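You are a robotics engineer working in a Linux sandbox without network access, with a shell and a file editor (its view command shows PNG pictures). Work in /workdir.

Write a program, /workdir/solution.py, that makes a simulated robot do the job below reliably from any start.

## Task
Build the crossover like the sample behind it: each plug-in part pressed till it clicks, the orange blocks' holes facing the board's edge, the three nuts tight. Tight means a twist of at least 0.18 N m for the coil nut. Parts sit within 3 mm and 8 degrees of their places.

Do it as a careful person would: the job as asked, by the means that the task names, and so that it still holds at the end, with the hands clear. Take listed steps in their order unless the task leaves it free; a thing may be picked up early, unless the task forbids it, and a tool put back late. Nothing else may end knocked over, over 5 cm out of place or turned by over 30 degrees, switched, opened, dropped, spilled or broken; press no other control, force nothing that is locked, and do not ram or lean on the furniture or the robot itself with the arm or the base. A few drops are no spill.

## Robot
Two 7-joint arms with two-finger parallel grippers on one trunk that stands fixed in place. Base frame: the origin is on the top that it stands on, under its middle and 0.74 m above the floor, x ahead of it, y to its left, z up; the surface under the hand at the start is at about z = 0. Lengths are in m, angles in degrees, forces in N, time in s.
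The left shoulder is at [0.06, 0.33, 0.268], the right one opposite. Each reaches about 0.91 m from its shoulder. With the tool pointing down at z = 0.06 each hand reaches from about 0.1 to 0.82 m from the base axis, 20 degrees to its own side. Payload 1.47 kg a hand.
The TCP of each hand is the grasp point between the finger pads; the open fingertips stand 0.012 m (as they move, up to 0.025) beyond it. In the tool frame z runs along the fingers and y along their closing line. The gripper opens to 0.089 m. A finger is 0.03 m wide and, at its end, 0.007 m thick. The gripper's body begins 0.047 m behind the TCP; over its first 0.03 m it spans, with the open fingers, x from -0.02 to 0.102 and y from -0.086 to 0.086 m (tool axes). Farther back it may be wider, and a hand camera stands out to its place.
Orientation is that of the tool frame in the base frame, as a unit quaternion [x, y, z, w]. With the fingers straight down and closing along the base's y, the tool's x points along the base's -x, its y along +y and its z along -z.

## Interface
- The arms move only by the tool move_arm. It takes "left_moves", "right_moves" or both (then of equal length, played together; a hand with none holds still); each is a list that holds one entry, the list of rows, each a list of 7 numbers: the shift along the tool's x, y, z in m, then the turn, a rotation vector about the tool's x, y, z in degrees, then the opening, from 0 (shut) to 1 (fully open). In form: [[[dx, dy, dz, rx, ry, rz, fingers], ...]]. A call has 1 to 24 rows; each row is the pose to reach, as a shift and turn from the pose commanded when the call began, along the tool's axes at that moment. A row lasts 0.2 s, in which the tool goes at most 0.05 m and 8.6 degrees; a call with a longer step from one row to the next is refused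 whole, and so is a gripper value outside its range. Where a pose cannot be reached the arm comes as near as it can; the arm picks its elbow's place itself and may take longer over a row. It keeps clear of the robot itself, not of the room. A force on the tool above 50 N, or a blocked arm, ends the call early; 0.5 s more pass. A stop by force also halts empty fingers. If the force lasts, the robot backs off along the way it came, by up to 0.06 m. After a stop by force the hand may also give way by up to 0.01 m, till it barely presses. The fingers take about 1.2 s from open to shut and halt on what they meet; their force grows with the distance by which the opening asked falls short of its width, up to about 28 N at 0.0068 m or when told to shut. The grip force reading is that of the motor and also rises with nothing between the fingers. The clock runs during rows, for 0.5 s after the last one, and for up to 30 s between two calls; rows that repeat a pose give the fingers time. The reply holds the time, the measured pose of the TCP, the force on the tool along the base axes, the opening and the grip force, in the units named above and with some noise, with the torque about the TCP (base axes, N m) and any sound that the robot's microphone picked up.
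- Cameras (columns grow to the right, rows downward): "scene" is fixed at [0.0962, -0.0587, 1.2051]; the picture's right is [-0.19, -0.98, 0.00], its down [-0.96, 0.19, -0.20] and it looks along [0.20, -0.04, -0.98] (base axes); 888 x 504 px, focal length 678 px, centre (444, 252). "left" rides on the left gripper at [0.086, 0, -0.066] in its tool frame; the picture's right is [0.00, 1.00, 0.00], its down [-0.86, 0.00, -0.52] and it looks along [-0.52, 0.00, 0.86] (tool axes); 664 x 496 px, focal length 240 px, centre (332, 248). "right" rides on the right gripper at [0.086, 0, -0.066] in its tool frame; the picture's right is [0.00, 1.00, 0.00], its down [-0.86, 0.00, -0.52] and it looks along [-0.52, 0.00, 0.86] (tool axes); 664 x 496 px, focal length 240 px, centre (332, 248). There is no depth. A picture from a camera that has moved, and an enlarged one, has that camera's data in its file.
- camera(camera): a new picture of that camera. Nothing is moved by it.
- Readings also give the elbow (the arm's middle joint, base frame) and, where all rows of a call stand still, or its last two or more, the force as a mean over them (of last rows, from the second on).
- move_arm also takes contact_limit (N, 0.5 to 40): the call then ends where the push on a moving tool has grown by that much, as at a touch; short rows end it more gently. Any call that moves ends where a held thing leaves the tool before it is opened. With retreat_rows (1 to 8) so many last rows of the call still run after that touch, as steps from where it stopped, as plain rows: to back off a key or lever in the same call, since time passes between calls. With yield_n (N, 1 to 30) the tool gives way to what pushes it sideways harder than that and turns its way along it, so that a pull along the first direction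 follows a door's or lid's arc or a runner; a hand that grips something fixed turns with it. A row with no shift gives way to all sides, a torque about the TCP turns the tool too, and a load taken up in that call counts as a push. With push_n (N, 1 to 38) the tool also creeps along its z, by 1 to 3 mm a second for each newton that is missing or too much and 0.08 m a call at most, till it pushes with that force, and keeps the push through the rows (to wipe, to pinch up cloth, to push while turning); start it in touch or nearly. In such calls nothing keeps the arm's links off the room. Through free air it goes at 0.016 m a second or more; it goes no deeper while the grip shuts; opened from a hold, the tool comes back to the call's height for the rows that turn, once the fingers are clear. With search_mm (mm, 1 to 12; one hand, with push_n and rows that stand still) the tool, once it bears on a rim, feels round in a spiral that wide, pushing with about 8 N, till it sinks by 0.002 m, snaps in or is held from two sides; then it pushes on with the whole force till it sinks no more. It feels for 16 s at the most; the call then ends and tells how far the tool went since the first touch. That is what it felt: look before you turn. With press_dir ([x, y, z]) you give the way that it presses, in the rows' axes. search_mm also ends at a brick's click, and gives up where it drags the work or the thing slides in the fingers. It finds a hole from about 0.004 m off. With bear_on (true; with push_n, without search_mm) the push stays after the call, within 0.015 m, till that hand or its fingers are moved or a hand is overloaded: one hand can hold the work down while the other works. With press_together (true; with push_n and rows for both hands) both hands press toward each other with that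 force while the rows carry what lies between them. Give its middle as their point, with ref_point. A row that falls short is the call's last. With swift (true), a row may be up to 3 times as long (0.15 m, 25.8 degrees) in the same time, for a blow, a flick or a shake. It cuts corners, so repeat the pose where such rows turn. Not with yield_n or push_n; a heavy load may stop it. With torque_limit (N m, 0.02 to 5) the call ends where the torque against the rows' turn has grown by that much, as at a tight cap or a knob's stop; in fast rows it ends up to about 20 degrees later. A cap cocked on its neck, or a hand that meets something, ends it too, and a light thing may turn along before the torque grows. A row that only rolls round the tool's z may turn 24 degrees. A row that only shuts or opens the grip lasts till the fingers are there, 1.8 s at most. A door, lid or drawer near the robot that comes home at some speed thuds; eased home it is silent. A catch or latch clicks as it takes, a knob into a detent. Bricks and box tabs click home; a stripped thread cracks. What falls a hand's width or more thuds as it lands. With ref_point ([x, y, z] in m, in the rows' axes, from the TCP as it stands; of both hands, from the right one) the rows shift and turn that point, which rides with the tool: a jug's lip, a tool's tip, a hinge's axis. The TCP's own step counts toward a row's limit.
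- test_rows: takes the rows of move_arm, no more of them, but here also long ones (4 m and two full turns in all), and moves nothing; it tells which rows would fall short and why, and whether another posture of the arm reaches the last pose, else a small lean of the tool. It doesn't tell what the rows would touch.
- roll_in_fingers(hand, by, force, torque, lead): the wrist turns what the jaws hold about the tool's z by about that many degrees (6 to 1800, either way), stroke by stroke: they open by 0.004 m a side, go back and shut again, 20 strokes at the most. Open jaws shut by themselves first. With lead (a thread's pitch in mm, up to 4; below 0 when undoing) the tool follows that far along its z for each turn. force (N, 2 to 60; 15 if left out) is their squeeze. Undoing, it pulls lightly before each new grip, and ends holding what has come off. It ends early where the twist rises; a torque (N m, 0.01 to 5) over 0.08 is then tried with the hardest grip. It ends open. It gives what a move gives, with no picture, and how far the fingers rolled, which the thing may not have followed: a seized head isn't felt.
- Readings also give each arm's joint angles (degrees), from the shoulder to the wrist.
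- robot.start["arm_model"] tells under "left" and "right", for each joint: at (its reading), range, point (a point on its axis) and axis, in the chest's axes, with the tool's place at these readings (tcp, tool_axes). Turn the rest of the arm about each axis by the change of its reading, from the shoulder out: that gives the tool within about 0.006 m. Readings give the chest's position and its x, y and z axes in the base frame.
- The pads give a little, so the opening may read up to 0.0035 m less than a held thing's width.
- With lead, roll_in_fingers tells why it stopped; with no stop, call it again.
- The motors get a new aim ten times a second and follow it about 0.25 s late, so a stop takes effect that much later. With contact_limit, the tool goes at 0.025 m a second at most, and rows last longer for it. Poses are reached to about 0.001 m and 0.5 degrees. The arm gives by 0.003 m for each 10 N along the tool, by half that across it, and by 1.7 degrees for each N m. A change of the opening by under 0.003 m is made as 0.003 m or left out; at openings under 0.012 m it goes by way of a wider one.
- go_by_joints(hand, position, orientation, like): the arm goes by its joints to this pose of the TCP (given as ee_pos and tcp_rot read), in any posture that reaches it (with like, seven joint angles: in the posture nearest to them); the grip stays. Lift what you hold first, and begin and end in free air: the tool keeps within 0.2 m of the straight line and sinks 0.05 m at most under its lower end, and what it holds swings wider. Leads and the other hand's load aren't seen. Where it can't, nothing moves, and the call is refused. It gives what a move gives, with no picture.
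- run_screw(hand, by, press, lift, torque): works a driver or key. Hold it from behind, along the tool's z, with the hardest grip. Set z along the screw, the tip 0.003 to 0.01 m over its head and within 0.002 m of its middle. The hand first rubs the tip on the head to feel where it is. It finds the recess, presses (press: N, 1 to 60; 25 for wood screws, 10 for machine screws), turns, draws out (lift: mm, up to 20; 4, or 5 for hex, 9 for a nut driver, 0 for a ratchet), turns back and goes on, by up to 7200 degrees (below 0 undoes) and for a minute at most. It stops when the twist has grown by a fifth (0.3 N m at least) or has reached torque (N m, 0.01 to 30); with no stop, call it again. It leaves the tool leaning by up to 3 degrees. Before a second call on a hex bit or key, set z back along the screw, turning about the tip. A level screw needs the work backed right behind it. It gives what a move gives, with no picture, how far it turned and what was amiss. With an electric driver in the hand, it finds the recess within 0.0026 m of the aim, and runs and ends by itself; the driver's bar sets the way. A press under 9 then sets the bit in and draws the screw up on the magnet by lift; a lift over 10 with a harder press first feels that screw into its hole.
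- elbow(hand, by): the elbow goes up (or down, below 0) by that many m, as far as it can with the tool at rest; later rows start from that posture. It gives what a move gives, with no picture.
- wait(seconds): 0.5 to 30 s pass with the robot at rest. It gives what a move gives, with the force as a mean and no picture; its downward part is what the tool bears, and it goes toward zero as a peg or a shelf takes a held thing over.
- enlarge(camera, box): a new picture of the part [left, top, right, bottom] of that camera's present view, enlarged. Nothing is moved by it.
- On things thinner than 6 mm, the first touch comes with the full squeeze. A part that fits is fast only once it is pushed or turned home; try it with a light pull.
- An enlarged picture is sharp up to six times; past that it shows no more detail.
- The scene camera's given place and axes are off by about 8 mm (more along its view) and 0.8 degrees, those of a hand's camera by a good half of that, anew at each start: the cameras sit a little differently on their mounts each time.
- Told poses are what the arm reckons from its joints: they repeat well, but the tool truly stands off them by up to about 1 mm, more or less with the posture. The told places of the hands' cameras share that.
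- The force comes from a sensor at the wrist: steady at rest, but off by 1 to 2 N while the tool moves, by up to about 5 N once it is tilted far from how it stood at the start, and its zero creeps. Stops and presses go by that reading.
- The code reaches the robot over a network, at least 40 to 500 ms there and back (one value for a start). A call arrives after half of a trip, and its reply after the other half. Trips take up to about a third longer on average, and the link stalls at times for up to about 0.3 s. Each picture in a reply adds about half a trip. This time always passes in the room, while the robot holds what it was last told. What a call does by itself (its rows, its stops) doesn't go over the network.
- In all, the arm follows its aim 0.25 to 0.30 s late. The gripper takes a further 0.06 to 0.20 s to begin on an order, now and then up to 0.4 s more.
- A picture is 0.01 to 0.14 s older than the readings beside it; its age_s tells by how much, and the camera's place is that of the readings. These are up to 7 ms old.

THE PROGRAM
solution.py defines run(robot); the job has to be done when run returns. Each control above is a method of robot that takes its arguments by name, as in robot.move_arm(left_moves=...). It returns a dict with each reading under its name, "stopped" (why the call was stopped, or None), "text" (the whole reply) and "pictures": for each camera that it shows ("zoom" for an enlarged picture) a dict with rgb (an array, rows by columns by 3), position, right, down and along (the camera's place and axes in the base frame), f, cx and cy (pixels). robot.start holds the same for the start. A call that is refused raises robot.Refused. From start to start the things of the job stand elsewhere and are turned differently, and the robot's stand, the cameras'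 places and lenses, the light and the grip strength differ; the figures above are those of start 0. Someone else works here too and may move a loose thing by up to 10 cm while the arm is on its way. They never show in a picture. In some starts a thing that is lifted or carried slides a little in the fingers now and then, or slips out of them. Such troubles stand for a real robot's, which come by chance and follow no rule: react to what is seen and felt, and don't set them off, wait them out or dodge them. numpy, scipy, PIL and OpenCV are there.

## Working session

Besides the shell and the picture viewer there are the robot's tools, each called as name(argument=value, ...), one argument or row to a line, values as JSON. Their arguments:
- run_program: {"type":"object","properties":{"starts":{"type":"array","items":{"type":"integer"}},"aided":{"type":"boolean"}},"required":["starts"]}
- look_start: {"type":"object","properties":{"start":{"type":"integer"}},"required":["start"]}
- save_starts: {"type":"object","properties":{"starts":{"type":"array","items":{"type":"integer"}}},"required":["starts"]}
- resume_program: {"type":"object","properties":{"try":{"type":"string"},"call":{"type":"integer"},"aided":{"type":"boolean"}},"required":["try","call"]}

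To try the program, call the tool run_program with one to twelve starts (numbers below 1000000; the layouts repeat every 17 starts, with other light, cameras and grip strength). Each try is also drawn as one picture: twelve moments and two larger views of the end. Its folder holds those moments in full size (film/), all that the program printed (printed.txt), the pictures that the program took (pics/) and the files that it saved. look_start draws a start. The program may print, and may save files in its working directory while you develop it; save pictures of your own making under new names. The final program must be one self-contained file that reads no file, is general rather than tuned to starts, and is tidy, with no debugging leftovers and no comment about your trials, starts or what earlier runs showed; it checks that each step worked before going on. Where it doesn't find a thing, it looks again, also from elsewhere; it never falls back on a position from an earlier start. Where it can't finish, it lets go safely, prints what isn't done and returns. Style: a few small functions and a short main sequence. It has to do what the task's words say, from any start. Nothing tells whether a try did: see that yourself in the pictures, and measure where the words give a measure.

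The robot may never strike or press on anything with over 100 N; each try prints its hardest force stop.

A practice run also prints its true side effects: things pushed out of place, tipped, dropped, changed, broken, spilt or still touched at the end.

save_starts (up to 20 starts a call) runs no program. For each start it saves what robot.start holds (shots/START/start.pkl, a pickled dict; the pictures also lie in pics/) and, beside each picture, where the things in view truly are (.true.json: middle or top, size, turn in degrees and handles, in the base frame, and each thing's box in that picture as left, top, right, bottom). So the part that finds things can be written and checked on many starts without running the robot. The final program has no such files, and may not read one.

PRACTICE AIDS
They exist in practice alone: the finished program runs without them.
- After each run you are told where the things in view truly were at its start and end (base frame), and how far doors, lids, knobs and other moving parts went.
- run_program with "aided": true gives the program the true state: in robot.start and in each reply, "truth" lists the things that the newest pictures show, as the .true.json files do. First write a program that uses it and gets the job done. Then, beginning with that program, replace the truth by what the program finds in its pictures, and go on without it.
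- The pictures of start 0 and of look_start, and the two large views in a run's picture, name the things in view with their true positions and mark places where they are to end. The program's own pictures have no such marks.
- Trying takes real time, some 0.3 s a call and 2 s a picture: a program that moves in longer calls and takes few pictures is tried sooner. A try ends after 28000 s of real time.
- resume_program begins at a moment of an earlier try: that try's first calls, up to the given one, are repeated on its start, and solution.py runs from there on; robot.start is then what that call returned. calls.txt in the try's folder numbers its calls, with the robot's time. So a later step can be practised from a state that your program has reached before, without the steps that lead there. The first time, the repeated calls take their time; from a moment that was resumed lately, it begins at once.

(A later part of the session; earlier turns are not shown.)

run_program(
  starts=[549,550,551,552,553,554,555,556,557,558,559,560],
)

```text
start 549: the program ran to its end; ended at 2064 s after 982 calls; force stops 0; side effects: none; picture: runs/062_start549/film.png
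truly, at the start (base frame, m): crossover board middle [0.3, 0.3, 0.026], turned -90.0 degrees; large coil middle [0.61, 0.549, 0.016], turned 138.0 degrees; medium coil middle [0.324, 0.694, 0.014], turned 98.0 degrees; small coil middle [0.134, 0.52, 0.011], turned 130.0 degrees; coil nut middle [0.325, 0.498, 0.009], turned 120.0 degrees; coil nut middle [0.448, 0.545, 0.009], turned -58.0 degrees; coil nut middle [0.436, 0.759, 0.009], turned 164.0 degrees; round capacitor middle [0.37, -0.104, 0.013], turned 151.0 degrees; round capacitor middle [0.128, 0.233, 0.013], turned -74.0 degrees; film capacitor middle [0.519, -0.005, 0.009], turned 177.0 degrees; film capacitor middle [0.329, 0.1, 0.007], turned 5.0 degrees; power resistor middle [0.424, 0.017, 0.006], turned -162.0 degrees; power resistor middle [0.396, 0.627, 0.006], turned -132.0 degrees; terminal block middle [0.169, 0.076, 0.011], turned -103.0 degrees; terminal block middle [0.313, -0.011, 0.011], turned -103.0 degrees; terminal block middle [0.161, 0.002, 0.011], turned -103.0 degrees
truly, at the end (base frame, m): crossover board middle [0.3, 0.299, 0.026], turned -90.0 degrees; large coil middle [0.354, 0.402, 0.026], turned 127.0 degrees; medium coil middle [0.356, 0.307, 0.023], turned 68.0 degrees; small coil middle [0.355, 0.222, 0.021], turned 118.0 degrees; coil nut middle [0.355, 0.401, 0.05], turned 88.0 degrees; coil nut middle [0.355, 0.307, 0.045], turned -139.0 degrees; coil nut middle [0.355, 0.221, 0.04], turned 53.0 degrees; round capacitor middle [0.288, 0.369, 0.031], turned 84.0 degrees; round capacitor middle [0.288, 0.421, 0.031], turned 102.0 degrees; film capacitor middle [0.288, 0.311, 0.025], turned -90.0 degrees; film capacitor middle [0.288, 0.254, 0.022], turned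 -90.0 degrees; power resistor middle [0.272, 0.187, 0.019], turned -90.0 degrees; power resistor middle [0.31, 0.187, 0.019], turned -90.0 degrees; terminal block middle [0.23, 0.421, 0.021], turned -90.0 degrees; terminal block middle [0.23, 0.317, 0.021], turned -90.0 degrees; terminal block middle [0.23, 0.369, 0.021], turned -90.0 degrees
Setback: the level link does not click

start 550: the program ran to its end; ended at 1976 s after 1128 calls; force stops 0; side effects: none; picture: runs/062_start550/film.png
truly, at the start (base frame, m): crossover board middle [0.263, -0.093, 0.026], turned -170.0 degrees; large coil middle [0.603, 0.138, 0.016], turned 66.0 degrees; medium coil middle [0.332, 0.183, 0.014], turned 165.0 degrees; small coil middle [0.077, 0.206, 0.011], turned 13.0 degrees; coil nut middle [0.328, 0.093, 0.009], turned 51.0 degrees; coil nut middle [0.5, 0.146, 0.009], turned -129.0 degrees; coil nut middle [0.348, 0.271, 0.009], turned -86.0 degrees; round capacitor middle [0.372, -0.251, 0.013], turned 100.0 degrees; round capacitor middle [0.233, -0.253, 0.013], turned -15.0 degrees; film capacitor middle [0.44, -0.302, 0.009], turned -1.0 degrees; film capacitor middle [0.506, -0.384, 0.007], turned 64.0 degrees; power resistor middle [0.372, -0.539, 0.006], turned 15.0 degrees; power resistor middle [0.229, 0.143, 0.006], turned 172.0 degrees; terminal block middle [0.307, -0.262, 0.011], turned -122.0 degrees; terminal block middle [0.406, -0.393, 0.011], turned -114.0 degrees; terminal block middle [0.347, -0.349, 0.008], turned 142.0 degrees
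truly, at the end (base frame, m): crossover board middle [0.262, -0.092, 0.026], turned -170.0 degrees; large coil middle [0.373, -0.129, 0.026], turned -125.0 degrees; medium coil middle [0.28, -0.146, 0.023], turned -18.0 degrees; small coil middle [0.195, -0.161, 0.021], turned 90.0 degrees; coil nut middle [0.372, -0.128, 0.05], turned 36.0 degrees; coil nut middle [0.195, -0.16, 0.04], turned 90.0 degrees; coil nut middle [0.28, -0.145, 0.045], turned 167.0 degrees; round capacitor middle [0.329, -0.068, 0.031], turned -85.0 degrees; round capacitor middle [0.38, -0.059, 0.031], turned -29.0 degrees; film capacitor middle [0.272, -0.078, 0.025], turned -170.0 degrees; film capacitor middle [0.216, -0.088, 0.022], turned -170.0 degrees; power resistor middle [0.147, -0.084, 0.019], turned 10.0 degrees; power resistor middle [0.154, -0.122, 0.019], turned 10.0 degrees; terminal block middle [0.37, -0.002, 0.021], turned -169.0 degrees; terminal block middle [0.268, -0.02, 0.021], turned -170.0 degrees; terminal block middle [0.319, -0.011, 0.021], turned -170.0 degrees
Setback: found no free way for the arm
Setback: the coil nut slipped out
Setback: found no way to bring the coil nut to its place

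start 551: the program ran to its end; ended at 1976 s after 1099 calls; force stops 0; side effects: none; picture: runs/062_start551/film.png
truly, at the start (base frame, m): crossover board middle [0.293, 0.099, 0.026], turned -91.0 degrees; large coil middle [0.365, 0.546, 0.016], turned 112.0 degrees; medium coil middle [0.11, 0.446, 0.014], turned -58.0 degrees; small coil middle [0.289, 0.349, 0.011], turned -66.0 degrees; coil nut middle [0.357, 0.338, 0.009], turned 84.0 degrees; coil nut middle [0.409, 0.301, 0.009], turned -126.0 degrees; coil nut middle [0.339, 0.421, 0.009], turned -111.0 degrees; round capacitor middle [0.538, -0.111, 0.013], turned -131.0 degrees; round capacitor middle [0.122, -0.192, 0.013], turned -64.0 degrees; film capacitor middle [0.384, -0.151, 0.009], turned 6.0 degrees; film capacitor middle [0.252, -0.315, 0.007], turned 131.0 degrees; power resistor middle [0.578, -0.249, 0.006], turned 91.0 degrees; power resistor middle [0.478, 0.252, 0.006], turned -146.0 degrees; terminal block middle [0.355, -0.102, 0.008], turned 124.0 degrees; terminal block middle [0.302, -0.084, 0.011], turned -116.0 degrees; terminal block middle [0.195, -0.198, 0.011], turned -85.0 degrees
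truly, at the end (base frame, m): crossover board middle [0.293, 0.099, 0.026], turned -91.0 degrees; large coil middle [0.35, 0.2, 0.026], turned 40.0 degrees; medium coil middle [0.348, 0.106, 0.023], turned 88.0 degrees; small coil middle [0.347, 0.02, 0.021], turned 30.0 degrees; coil nut middle [0.348, 0.106, 0.045], turned 18.0 degrees; coil nut middle [0.349, 0.2, 0.05], turned -147.0 degrees; coil nut middle [0.346, 0.02, 0.04], turned 163.0 degrees; round capacitor middle [0.282, 0.169, 0.031], turned -29.0 degrees; round capacitor middle [0.282, 0.221, 0.031], turned 104.0 degrees; film capacitor middle [0.281, 0.111, 0.025], turned -91.0 degrees; film capacitor middle [0.28, 0.054, 0.022], turned 89.0 degrees; power resistor middle [0.301, -0.013, 0.019], turned 89.0 degrees; power resistor middle [0.263, -0.013, 0.019], turned -91.0 degrees; terminal block middle [0.224, 0.17, 0.021], turned -91.0 degrees; terminal block middle [0.224, 0.222, 0.021], turned -91.0 degrees; terminal block middle [0.223, 0.118, 0.021], turned -91.0 degrees
Setback: found no power resistor where one seemed to be
Setback: the level link does not click
Setback: the level link does not click

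start 552: the program ran to its end; ended at 2083 s after 1070 calls; force stops 0; side effects: none; picture: runs/062_start552/film.png
truly, at the start (base frame, m): crossover board middle [0.281, -0.053, 0.026], turned -92.0 degrees; large coil middle [0.063, 0.114, 0.016], turned -144.0 degrees; medium coil middle [0.334, 0.225, 0.014], turned 14.0 degrees; small coil middle [0.272, 0.35, 0.011], turned 4.0 degrees; coil nut middle [0.435, -0.007, 0.009], turned 69.0 degrees; coil nut middle [0.413, 0.151, 0.009], turned -84.0 degrees; coil nut middle [0.456, 0.272, 0.009], turned 91.0 degrees; round capacitor middle [0.165, -0.447, 0.013], turned -81.0 degrees; round capacitor middle [0.264, -0.559, 0.013], turned -99.0 degrees; film capacitor middle [0.477, -0.212, 0.009], turned -159.0 degrees; film capacitor middle [0.215, -0.52, 0.007], turned 14.0 degrees; power resistor middle [0.178, -0.283, 0.006], turned -17.0 degrees; power resistor middle [0.417, -0.081, 0.006], turned 108.0 degrees; terminal block middle [0.259, -0.273, 0.008], turned -27.0 degrees; terminal block middle [0.383, -0.312, 0.011], turned -142.0 degrees; terminal block middle [0.277, -0.46, 0.011], turned -88.0 degrees
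truly, at the end (base frame, m): crossover board middle [0.281, -0.053, 0.026], turned -92.0 degrees; large coil middle [0.341, 0.047, 0.026], turned 133.0 degrees; medium coil middle [0.336, -0.047, 0.023], turned -4.0 degrees; small coil middle [0.334, -0.133, 0.021], turned -40.0 degrees; coil nut middle [0.34, 0.046, 0.05], turned 111.0 degrees; coil nut middle [0.337, -0.048, 0.045], turned -72.0 degrees; coil nut middle [0.333, -0.134, 0.04], turned 37.0 degrees; round capacitor middle [0.274, 0.069, 0.031], turned -39.0 degrees; round capacitor middle [0.272, 0.017, 0.031], turned 29.0 degrees; film capacitor middle [0.27, -0.041, 0.025], turned -93.0 degrees; film capacitor middle [0.267, -0.098, 0.022], turned -92.0 degrees; power resistor middle [0.249, -0.164, 0.019], turned -92.0 degrees; power resistor middle [0.287, -0.166, 0.019], turned 88.0 degrees; terminal block middle [0.214, 0.019, 0.021], turned -93.0 degrees; terminal block middle [0.216, 0.071, 0.021], turned -93.0 degrees; terminal block middle [0.212, -0.032, 0.021], turned -93.0 degrees
Setback: the fingers did not get the yellow film capacitor
Setback: found no way to bring the power resistor to its place
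Setback: the level link does not click
Setback: found no small coil where one seemed to be
Setback: found no power resistor where one seemed to be

start 553: the program ran to its end; ended at 2238 s after 1199 calls; force stops 0; side effects: none; picture: runs/062_start553/film.png
truly, at the start (base frame, m): crossover board middle [0.3, -0.1, 0.026], turned -90.0 degrees; large coil middle [0.136, -0.107, 0.016], turned 165.0 degrees; medium coil middle [0.397, 0.337, 0.014], turned -66.0 degrees; small coil middle [0.159, 0.214, 0.011], turned 161.0 degrees; coil nut middle [0.339, 0.139, 0.009], turned -18.0 degrees; coil nut middle [0.291, 0.102, 0.009], turned 73.0 degrees; coil nut middle [0.46, 0.088, 0.009], turned 10.0 degrees; round capacitor middle [0.428, -0.507, 0.013], turned 157.0 degrees; round capacitor middle [0.448, -0.078, 0.013], turned -24.0 degrees; film capacitor middle [0.411, -0.316, 0.009], turned 123.0 degrees; film capacitor middle [0.359, -0.531, 0.007], turned -57.0 degrees; power resistor middle [0.411, -0.424, 0.006], turned -58.0 degrees; power resistor middle [0.188, 0.101, 0.006], turned -156.0 degrees; terminal block middle [0.256, -0.323, 0.011], turned -110.0 degrees; terminal block middle [0.358, -0.341, 0.011], turned -102.0 degrees; terminal block middle [0.274, -0.47, 0.008], turned -69.0 degrees
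truly, at the end (base frame, m): crossover board middle [0.299, -0.1, 0.026], turned -90.0 degrees; large coil middle [0.354, 0.001, 0.026], turned -170.0 degrees; medium coil middle [0.355, -0.093, 0.023], turned -116.0 degrees; small coil middle [0.354, -0.178, 0.021], turned 135.0 degrees; coil nut middle [0.354, -0.179, 0.04], turned -93.0 degrees; coil nut middle [0.355, 0.001, 0.05], turned 59.0 degrees; coil nut middle [0.354, -0.093, 0.045], turned -39.0 degrees; round capacitor middle [0.288, -0.03, 0.031], turned -143.0 degrees; round capacitor middle [0.288, 0.022, 0.031], turned 130.0 degrees; film capacitor middle [0.287, -0.088, 0.025], turned 90.0 degrees; film capacitor middle [0.287, -0.145, 0.022], turned -90.0 degrees; power resistor middle [0.271, -0.212, 0.019], turned -90.0 degrees; power resistor middle [0.309, -0.212, 0.019], turned -90.0 degrees; terminal block middle [0.23, 0.022, 0.021], turned -90.0 degrees; terminal block middle [0.23, -0.03, 0.021], turned -90.0 degrees; terminal block middle [0.229, -0.082, 0.021], turned -90.0 degrees
Setback: the round capacitor slipped out
Setback: the level link does not click
Setback: the level link does not click
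Setback: the round capacitor slipped out
Setback: the round capacitor slipped out
Setback: the medium coil slipped out

start 554: the program ran to its end; ended at 2529 s after 1385 calls; force stops 0; side effects: none; picture: runs/062_start554/film.png
truly, at the start (base frame, m): crossover board middle [0.308, 0.036, 0.026], turned 97.0 degrees; large coil middle [0.189, 0.39, 0.016], turned -83.0 degrees; medium coil middle [0.09, 0.189, 0.014], turned 151.0 degrees; small coil middle [0.494, 0.458, 0.011], turned -163.0 degrees; coil nut middle [0.316, 0.281, 0.009], turned -7.0 degrees; coil nut middle [0.318, 0.356, 0.009], turned -122.0 degrees; coil nut middle [0.422, 0.302, 0.009], turned 41.0 degrees; round capacitor middle [0.574, -0.265, 0.013], turned -96.0 degrees; round capacitor middle [0.246, -0.237, 0.013], turned -85.0 degrees; film capacitor middle [0.129, -0.029, 0.009], turned 63.0 degrees; film capacitor middle [0.426, -0.356, 0.007], turned 23.0 degrees; power resistor middle [0.38, -0.285, 0.006], turned -33.0 degrees; power resistor middle [0.42, 0.361, 0.006], turned 5.0 degrees; terminal block middle [0.349, -0.159, 0.008], turned -58.0 degrees; terminal block middle [0.293, -0.341, 0.011], turned -32.0 degrees; level link middle [0.186, -0.436, 0.007], turned -26.0 degrees
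truly, at the end (base frame, m): crossover board middle [0.307, 0.036, 0.026], turned 97.0 degrees; large coil middle [0.266, -0.073, 0.026], turned 25.0 degrees; medium coil middle [0.254, 0.02, 0.023], turned 91.0 degrees; small coil middle [0.243, 0.106, 0.021], turned 124.0 degrees; coil nut middle [0.266, -0.072, 0.05], turned -75.0 degrees; coil nut middle [0.254, 0.021, 0.045], turned 179.0 degrees; coil nut middle [0.243, 0.106, 0.04], turned -2.0 degrees; round capacitor middle [0.328, -0.032, 0.031], turned 66.0 degrees; round capacitor middle [0.335, -0.084, 0.031], turned 52.0 degrees; film capacitor middle [0.321, 0.026, 0.025], turned 97.0 degrees; film capacitor middle [0.313, 0.082, 0.022], turned -83.0 degrees; power resistor middle [0.283, 0.146, 0.019], turned -83.0 degrees; power resistor middle [0.321, 0.151, 0.019], turned -83.0 degrees; terminal block middle [0.386, -0.025, 0.021], turned 97.0 degrees; terminal block middle [0.393, -0.076, 0.021], turned 98.0 degrees; terminal block middle [0.379, 0.027, 0.021], turned 97.0 degrees
Setback: the yellow film capacitor slipped out
Setback: found no way to bring the round capacitor to its place
Setback: the red film capacitor has moved
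Setback: the level link does not click
Setback: the level link slipped out
Setback: the red film capacitor slipped out
Setback: the level link does not click
Setback: found no way to bring the round capacitor to its place
Setback: found no way to bring the round capacitor to its place
Setback: the round capacitor slipped out
Setback: the coil nut slipped out

start 555: the program ran to its end; ended at 2148 s after 1180 calls; force stops 0; side effects: none; picture: runs/062_start555/film.png
truly, at the start (base frame, m): crossover board middle [0.26, -0.272, 0.026], turned -101.0 degrees; large coil middle [0.187, 0.077, 0.016], turned -79.0 degrees; medium coil middle [0.244, -0.028, 0.014], turned -161.0 degrees; small coil middle [0.514, -0.071, 0.011], turned -62.0 degrees; coil nut middle [0.414, -0.13, 0.009], turned -179.0 degrees; coil nut middle [0.477, -0.011, 0.009], turned -65.0 degrees; coil nut middle [0.557, 0.052, 0.009], turned -62.0 degrees; round capacitor middle [0.563, -0.631, 0.013], turned -33.0 degrees; round capacitor middle [0.397, -0.63, 0.013], turned 20.0 degrees; film capacitor middle [0.519, -0.516, 0.009], turned 145.0 degrees; film capacitor middle [0.384, -0.502, 0.007], turned -109.0 degrees; power resistor middle [0.494, -0.71, 0.006], turned 129.0 degrees; power resistor middle [0.118, -0.055, 0.006], turned -104.0 degrees; terminal block middle [0.342, -0.485, 0.011], turned -98.0 degrees; terminal block middle [0.418, -0.551, 0.011], turned -144.0 degrees; terminal block middle [0.145, -0.602, 0.008], turned 174.0 degrees
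truly, at the end (base frame, m): crossover board middle [0.26, -0.271, 0.026], turned -101.0 degrees; large coil middle [0.333, -0.181, 0.026], turned -105.0 degrees; medium coil middle [0.315, -0.274, 0.023], turned -141.0 degrees; small coil middle [0.3, -0.359, 0.021], turned -45.0 degrees; coil nut middle [0.333, -0.182, 0.05], turned -117.0 degrees; coil nut middle [0.316, -0.274, 0.045], turned -127.0 degrees; coil nut middle [0.299, -0.358, 0.04], turned 100.0 degrees; round capacitor middle [0.262, -0.2, 0.031], turned 25.0 degrees; round capacitor middle [0.271, -0.149, 0.031], turned 38.0 degrees; film capacitor middle [0.251, -0.257, 0.025], turned -101.0 degrees; film capacitor middle [0.24, -0.313, 0.022], turned -101.0 degrees; power resistor middle [0.212, -0.376, 0.019], turned -101.0 degrees; power resistor middle [0.249, -0.383, 0.019], turned -101.0 degrees; terminal block middle [0.215, -0.138, 0.021], turned -101.0 degrees; terminal block middle [0.195, -0.24, 0.021], turned -101.0 degrees; terminal block middle [0.205, -0.189, 0.021], turned -101.0 degrees
Setback: the terminal block slipped out
Setback: the yellow film capacitor slipped out
Setback: the yellow film capacitor slipped out
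Setback: the yellow film capacitor slipped out
Setback: the medium coil slipped out
Setback: the large coil slipped out
Setback: the small coil slipped out

start 556: the program ran to its end; ended at 2284 s after 1247 calls; force stops 0; side effects: none; picture: runs/062_start556/film.png
truly, at the start (base frame, m): crossover board middle [0.264, 0.021, 0.026], turned -86.0 degrees; large coil middle [0.188, 0.406, 0.016], turned -76.0 degrees; medium coil middle [0.615, 0.226, 0.014], turned -176.0 degrees; small coil middle [0.368, 0.272, 0.011], turned 74.0 degrees; coil nut middle [0.305, 0.298, 0.009], turned -125.0 degrees; coil nut middle [0.465, 0.226, 0.009], turned -75.0 degrees; coil nut middle [0.426, 0.39, 0.009], turned -34.0 degrees; round capacitor middle [0.193, -0.211, 0.013], turned 44.0 degrees; round capacitor middle [0.279, -0.449, 0.013], turned -53.0 degrees; film capacitor middle [0.416, -0.174, 0.009], turned -159.0 degrees; film capacitor middle [0.062, -0.248, 0.007], turned -31.0 degrees; power resistor middle [0.377, -0.339, 0.006], turned -139.0 degrees; power resistor middle [0.22, 0.221, 0.006], turned 149.0 degrees; terminal block middle [0.342, -0.169, 0.008], turned 119.0 degrees; terminal block middle [0.32, -0.222, 0.011], turned -120.0 degrees; terminal block middle [0.269, -0.337, 0.008], turned -50.0 degrees
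truly, at the end (base frame, m): crossover board middle [0.263, 0.02, 0.026], turned -86.0 degrees; large coil middle [0.311, 0.125, 0.026], turned -88.0 degrees; medium coil middle [0.318, 0.033, 0.023], turned 43.0 degrees; small coil middle [0.324, -0.054, 0.021], turned 105.0 degrees; coil nut middle [0.312, 0.126, 0.05], turned 176.0 degrees; coil nut middle [0.318, 0.032, 0.045], turned -107.0 degrees; coil nut middle [0.323, -0.054, 0.04], turned -123.0 degrees; round capacitor middle [0.243, 0.141, 0.031], turned 144.0 degrees; round capacitor middle [0.247, 0.089, 0.031], turned -118.0 degrees; film capacitor middle [0.251, 0.031, 0.025], turned 94.0 degrees; film capacitor middle [0.254, -0.025, 0.022], turned 94.0 degrees; power resistor middle [0.243, -0.093, 0.019], turned -87.0 degrees; power resistor middle [0.28, -0.091, 0.019], turned 93.0 degrees; terminal block middle [0.186, 0.137, 0.021], turned -86.0 degrees; terminal block middle [0.189, 0.086, 0.021], turned -86.0 degrees; terminal block middle [0.192, 0.034, 0.021], turned -87.0 degrees
Setback: found no way to bring the red film capacitor to its place
Setback: the level link does not click
Setback: the fingers did not get the round capacitor
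Setback: the round capacitor is no longer there
Setback: the level link does not click
Setback: the level link does not click
Setback: found no way to bring the red film capacitor to its place

start 557: the program ran to its end; ended at 2436 s after 1212 calls; force stops 0; side effects: none; picture: runs/062_start557/film.png
truly, at the start (base frame, m): crossover board middle [0.266, -0.284, 0.026], turned -95.0 degrees; large coil middle [0.527, -0.016, 0.016], turned 13.0 degrees; medium coil middle [0.266, 0.031, 0.014], turned -38.0 degrees; small coil middle [0.195, -0.004, 0.011], turned 6.0 degrees; coil nut middle [0.433, -0.159, 0.009], turned -111.0 degrees; coil nut middle [0.555, -0.088, 0.009], turned 92.0 degrees; coil nut middle [0.412, 0.155, 0.009], turned 174.0 degrees; round capacitor middle [0.423, -0.264, 0.013], turned -130.0 degrees; round capacitor middle [0.093, -0.435, 0.013], turned -174.0 degrees; film capacitor middle [0.407, -0.548, 0.009], turned 23.0 degrees; film capacitor middle [0.337, -0.66, 0.007], turned 6.0 degrees; power resistor middle [0.068, -0.562, 0.006], turned -154.0 degrees; power resistor middle [0.105, -0.192, 0.006], turned 134.0 degrees; terminal block middle [0.146, -0.482, 0.011], turned -123.0 degrees; terminal block middle [0.338, -0.543, 0.011], turned -138.0 degrees; terminal block middle [0.211, -0.64, 0.011], turned -104.0 degrees
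truly, at the end (base frame, m): crossover board middle [0.266, -0.284, 0.026], turned -95.0 degrees; large coil middle [0.33, -0.187, 0.026], turned 1.0 degrees; medium coil middle [0.321, -0.281, 0.023], turned -51.0 degrees; small coil middle [0.313, -0.367, 0.021], turned -31.0 degrees; coil nut middle [0.33, -0.187, 0.05], turned -166.0 degrees; coil nut middle [0.321, -0.281, 0.045], turned 35.0 degrees; coil nut middle [0.314, -0.366, 0.04], turned 148.0 degrees; round capacitor middle [0.265, -0.161, 0.031], turned 12.0 degrees; round capacitor middle [0.26, -0.213, 0.031], turned 50.0 degrees; film capacitor middle [0.255, -0.271, 0.025], turned 85.0 degrees; film capacitor middle [0.25, -0.327, 0.022], turned -95.0 degrees; power resistor middle [0.228, -0.393, 0.019], turned -95.0 degrees; power resistor middle [0.266, -0.396, 0.019], turned -95.0 degrees; terminal block middle [0.207, -0.156, 0.021], turned -95.0 degrees; terminal block middle [0.202, -0.208, 0.021], turned -95.0 degrees; terminal block middle [0.198, -0.259, 0.021], turned -95.0 degrees
Setback: the fingers met something on their way to the yellow film capacitor
Setback: the level link does not click
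Setback: the level link does not click
Setback: the board has moved

start 558: the program ran to its end; ended at 2337 s after 1369 calls; force stops 0; side effects: none; picture: runs/062_start558/film.png
truly, at the start (base frame, m): crossover board middle [0.247, -0.051, 0.026], turned -89.0 degrees; large coil middle [0.395, 0.363, 0.016], turned -160.0 degrees; medium coil middle [0.157, 0.161, 0.014], turned 45.0 degrees; small coil middle [0.411, 0.053, 0.011], turned 54.0 degrees; coil nut middle [0.378, 0.134, 0.009], turned -158.0 degrees; coil nut middle [0.36, 0.215, 0.009], turned -70.0 degrees; coil nut middle [0.444, 0.167, 0.009], turned -83.0 degrees; round capacitor middle [0.403, -0.109, 0.013], turned -16.0 degrees; round capacitor middle [0.196, -0.34, 0.013], turned 102.0 degrees; film capacitor middle [0.302, -0.519, 0.009], turned -30.0 degrees; film capacitor middle [0.324, -0.434, 0.007], turned 32.0 degrees; power resistor middle [0.077, -0.259, 0.006], turned 7.0 degrees; power resistor middle [0.068, -0.08, 0.006], turned -140.0 degrees; terminal block middle [0.107, -0.143, 0.008], turned 148.0 degrees; terminal block middle [0.242, -0.343, 0.011], turned -94.0 degrees; terminal block middle [0.322, -0.297, 0.011], turned -33.0 degrees
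truly, at the end (base frame, m): crossover board middle [0.246, -0.05, 0.026], turned -89.0 degrees; large coil middle [0.299, 0.053, 0.026], turned -179.0 degrees; medium coil middle [0.301, -0.041, 0.023], turned -27.0 degrees; small coil middle [0.302, -0.127, 0.021], turned 93.0 degrees; coil nut middle [0.3, 0.053, 0.05], turned 161.0 degrees; coil nut middle [0.301, -0.041, 0.045], turned -108.0 degrees; coil nut middle [0.303, -0.127, 0.04], turned -131.0 degrees; round capacitor middle [0.233, 0.072, 0.031], turned -12.0 degrees; round capacitor middle [0.234, 0.02, 0.031], turned 34.0 degrees; film capacitor middle [0.234, -0.038, 0.025], turned -89.0 degrees; film capacitor middle [0.235, -0.095, 0.022], turned 91.0 degrees; power resistor middle [0.22, -0.162, 0.019], turned -89.0 degrees; power resistor middle [0.258, -0.162, 0.019], turned -89.0 degrees; terminal block middle [0.176, 0.019, 0.021], turned -89.0 degrees; terminal block middle [0.176, -0.033, 0.021], turned -89.0 degrees; terminal block middle [0.175, 0.071, 0.021], turned -89.0 degrees
Setback: found no way to bring the power resistor to its place
Setback: the terminal block slipped out
Setback: found no way to bring the level link to its place
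Setback: the yellow film capacitor slipped out
Setback: the terminal block slipped out
Setback: the yellow film capacitor slipped out
Setback: something lies where the terminal block was to be set down
Setback: found no way to bring the power resistor to its place
Setback: found no way to bring the level link to its place
Setback: the level link does not click
Setback: found no way to bring the power resistor to its place

start 559: the program ran to its end; ended at 2176 s after 1065 calls; force stops 0; side effects: none; picture: runs/062_start559/film.png
truly, at the start (base frame, m): crossover board middle [0.272, 0.083, 0.026], turned -98.0 degrees; large coil middle [0.296, 0.475, 0.016], turned -115.0 degrees; medium coil middle [0.564, 0.325, 0.014], turned -54.0 degrees; small coil middle [0.087, 0.226, 0.011], turned -112.0 degrees; coil nut middle [0.355, 0.304, 0.009], turned -98.0 degrees; coil nut middle [0.417, 0.373, 0.009], turned -32.0 degrees; coil nut middle [0.497, 0.385, 0.009], turned 73.0 degrees; round capacitor middle [0.403, -0.201, 0.013], turned 3.0 degrees; round capacitor middle [0.429, 0.064, 0.013], turned 110.0 degrees; film capacitor middle [0.319, -0.332, 0.009], turned 51.0 degrees; film capacitor middle [0.454, -0.248, 0.007], turned -179.0 degrees; power resistor middle [0.506, -0.339, 0.006], turned -88.0 degrees; power resistor middle [0.547, 0.224, 0.006], turned 163.0 degrees; terminal block middle [0.327, -0.13, 0.011], turned -66.0 degrees; terminal block middle [0.449, -0.115, 0.008], turned -155.0 degrees; terminal block middle [0.136, -0.208, 0.008], turned -30.0 degrees
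truly, at the end (base frame, m): crossover board middle [0.272, 0.083, 0.026], turned -97.0 degrees; large coil middle [0.34, 0.177, 0.026], turned -123.0 degrees; medium coil middle [0.327, 0.083, 0.023], turned -84.0 degrees; small coil middle [0.317, -0.001, 0.021], turned -61.0 degrees; coil nut middle [0.34, 0.177, 0.05], turned -91.0 degrees; coil nut middle [0.328, 0.083, 0.045], turned -91.0 degrees; coil nut middle [0.317, -0.002, 0.04], turned 148.0 degrees; round capacitor middle [0.269, 0.154, 0.031], turned -106.0 degrees; round capacitor middle [0.276, 0.205, 0.031], turned 36.0 degrees; film capacitor middle [0.262, 0.096, 0.025], turned -97.0 degrees; film capacitor middle [0.254, 0.04, 0.022], turned 82.0 degrees; power resistor middle [0.23, -0.025, 0.019], turned -98.0 degrees; power resistor middle [0.267, -0.03, 0.019], turned -98.0 degrees; terminal block middle [0.205, 0.11, 0.021], turned -98.0 degrees; terminal block middle [0.219, 0.213, 0.021], turned -98.0 degrees; terminal block middle [0.212, 0.161, 0.021], turned -97.0 degrees
Setback: the round capacitor has moved
Setback: found no way to bring the level link to its place
Setback: found no way to bring the terminal block to its place
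Setback: the yellow film capacitor slipped out
Setback: the round capacitor slipped out
Setback: found no way to bring the small coil to its place
Setback: found no way to bring the small coil to its place
Setback: the coil nut slipped out

start 560: the program ran to its end; ended at 2291 s after 1225 calls; force stops 0; side effects: none; picture: runs/062_start560/film.png
truly, at the start (base frame, m): crossover board middle [0.223, -0.04, 0.026], turned 175.0 degrees; large coil middle [0.41, 0.118, 0.016], turned -172.0 degrees; medium coil middle [0.237, 0.297, 0.014], turned -154.0 degrees; small coil middle [0.367, 0.296, 0.011], turned 159.0 degrees; coil nut middle [0.472, 0.235, 0.009], turned -50.0 degrees; coil nut middle [0.366, 0.384, 0.009], turned -110.0 degrees; coil nut middle [0.481, 0.368, 0.009], turned 44.0 degrees; round capacitor middle [0.189, -0.227, 0.013], turned 77.0 degrees; round capacitor middle [0.35, -0.316, 0.013], turned 134.0 degrees; film capacitor middle [0.414, -0.31, 0.009], turned -54.0 degrees; film capacitor middle [0.434, -0.081, 0.007], turned 133.0 degrees; power resistor middle [0.317, -0.454, 0.006], turned 41.0 degrees; power resistor middle [0.307, 0.104, 0.006], turned -25.0 degrees; terminal block middle [0.251, -0.209, 0.008], turned -122.0 degrees; terminal block middle [0.302, -0.196, 0.011], turned -78.0 degrees; terminal block middle [0.362, -0.256, 0.011], turned -40.0 degrees
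truly, at the end (base frame, m): crossover board middle [0.223, -0.039, 0.026], turned 175.0 degrees; large coil middle [0.32, -0.102, 0.026], turned -144.0 degrees; medium coil middle [0.225, -0.094, 0.023], turned -165.0 degrees; small coil middle [0.14, -0.088, 0.021], turned 88.0 degrees; coil nut middle [0.32, -0.102, 0.05], turned -95.0 degrees; coil nut middle [0.226, -0.095, 0.045], turned 137.0 degrees; coil nut middle [0.14, -0.088, 0.04], turned -68.0 degrees; round capacitor middle [0.345, -0.037, 0.031], turned 57.0 degrees; round capacitor middle [0.293, -0.033, 0.031], turned 60.0 degrees; film capacitor middle [0.235, -0.028, 0.025], turned -5.0 degrees; film capacitor middle [0.179, -0.024, 0.022], turned -5.0 degrees; power resistor middle [0.113, -0.002, 0.019], turned 175.0 degrees; power resistor middle [0.11, -0.04, 0.019], turned -5.0 degrees; terminal block middle [0.298, 0.025, 0.021], turned 176.0 degrees; terminal block middle [0.246, 0.029, 0.021], turned 175.0 degrees; terminal block middle [0.35, 0.021, 0.021], turned 175.0 degrees
Setback: the level link does not click
Setback: the level link does not click
Setback: the level link slipped out
Setback: the level link does not click
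Setback: the level link does not click
```

```bash
cd /workdir; cat dev/ends.py; python dev/ends.py 062
```

```text
import sys,glob,cv2,numpy as np
ims=[]
for d in sorted(glob.glob(f'/workdir/runs/{sys.argv[1]}_start*')):
    a=cv2.imread(glob.glob(d+'/film/11_*.png')[0]); b=cv2.imread(glob.glob(d+'/film/00_*.png')[0])
    h=cv2.cvtColor(a,cv2.COLOR_BGR2HSV)
    m=((h[...,0]>55)&(h[...,0]<92)&(h[...,1]>45)&(h[...,2]>30)).astype(np.uint8)
    m=cv2.morphologyEx(m,cv2.MORPH_CLOSE,np.ones((5,5)))
    n,l,st,ce=cv2.connectedComponentsWithStats(m)
    ch=(abs(a.astype(int)-b).max(-1)>50)
    best=max((i for i in range(1,n) if 1200<st[i,4]<20000),key=lambda i:(ch&(cv2.morphologyEx(np.uint8(l==i),cv2.MORPH_CLOSE,np.ones((21,21)))>0)).sum()/st[i,4]-norm if (norm:=abs(ce[i]-[320,200]).sum()/300) else 0)
    cx,cy=map(int,ce[best])
    a=cv2.copyMakeBorder(a,120,120,120,120,cv2.BORDER_CONSTANT)
    c=cv2.resize(a[cy+120-65:cy+120+65,cx+120-75:cx+120+75],None,fx=2.6,fy=2.6,interpolation=cv2.INTER_CUBIC)
    cv2.putText(c,d[-3:],(3,20),0,0.7,(0,255,255),2); ims.append(c)
while len(ims)%4: ims.append(ims[0]*0)
cv2.imwrite('/workdir/view/a.png',np.vstack([np.hstack(ims[i:i+4]) for i in range(0,len(ims),4)]))
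```

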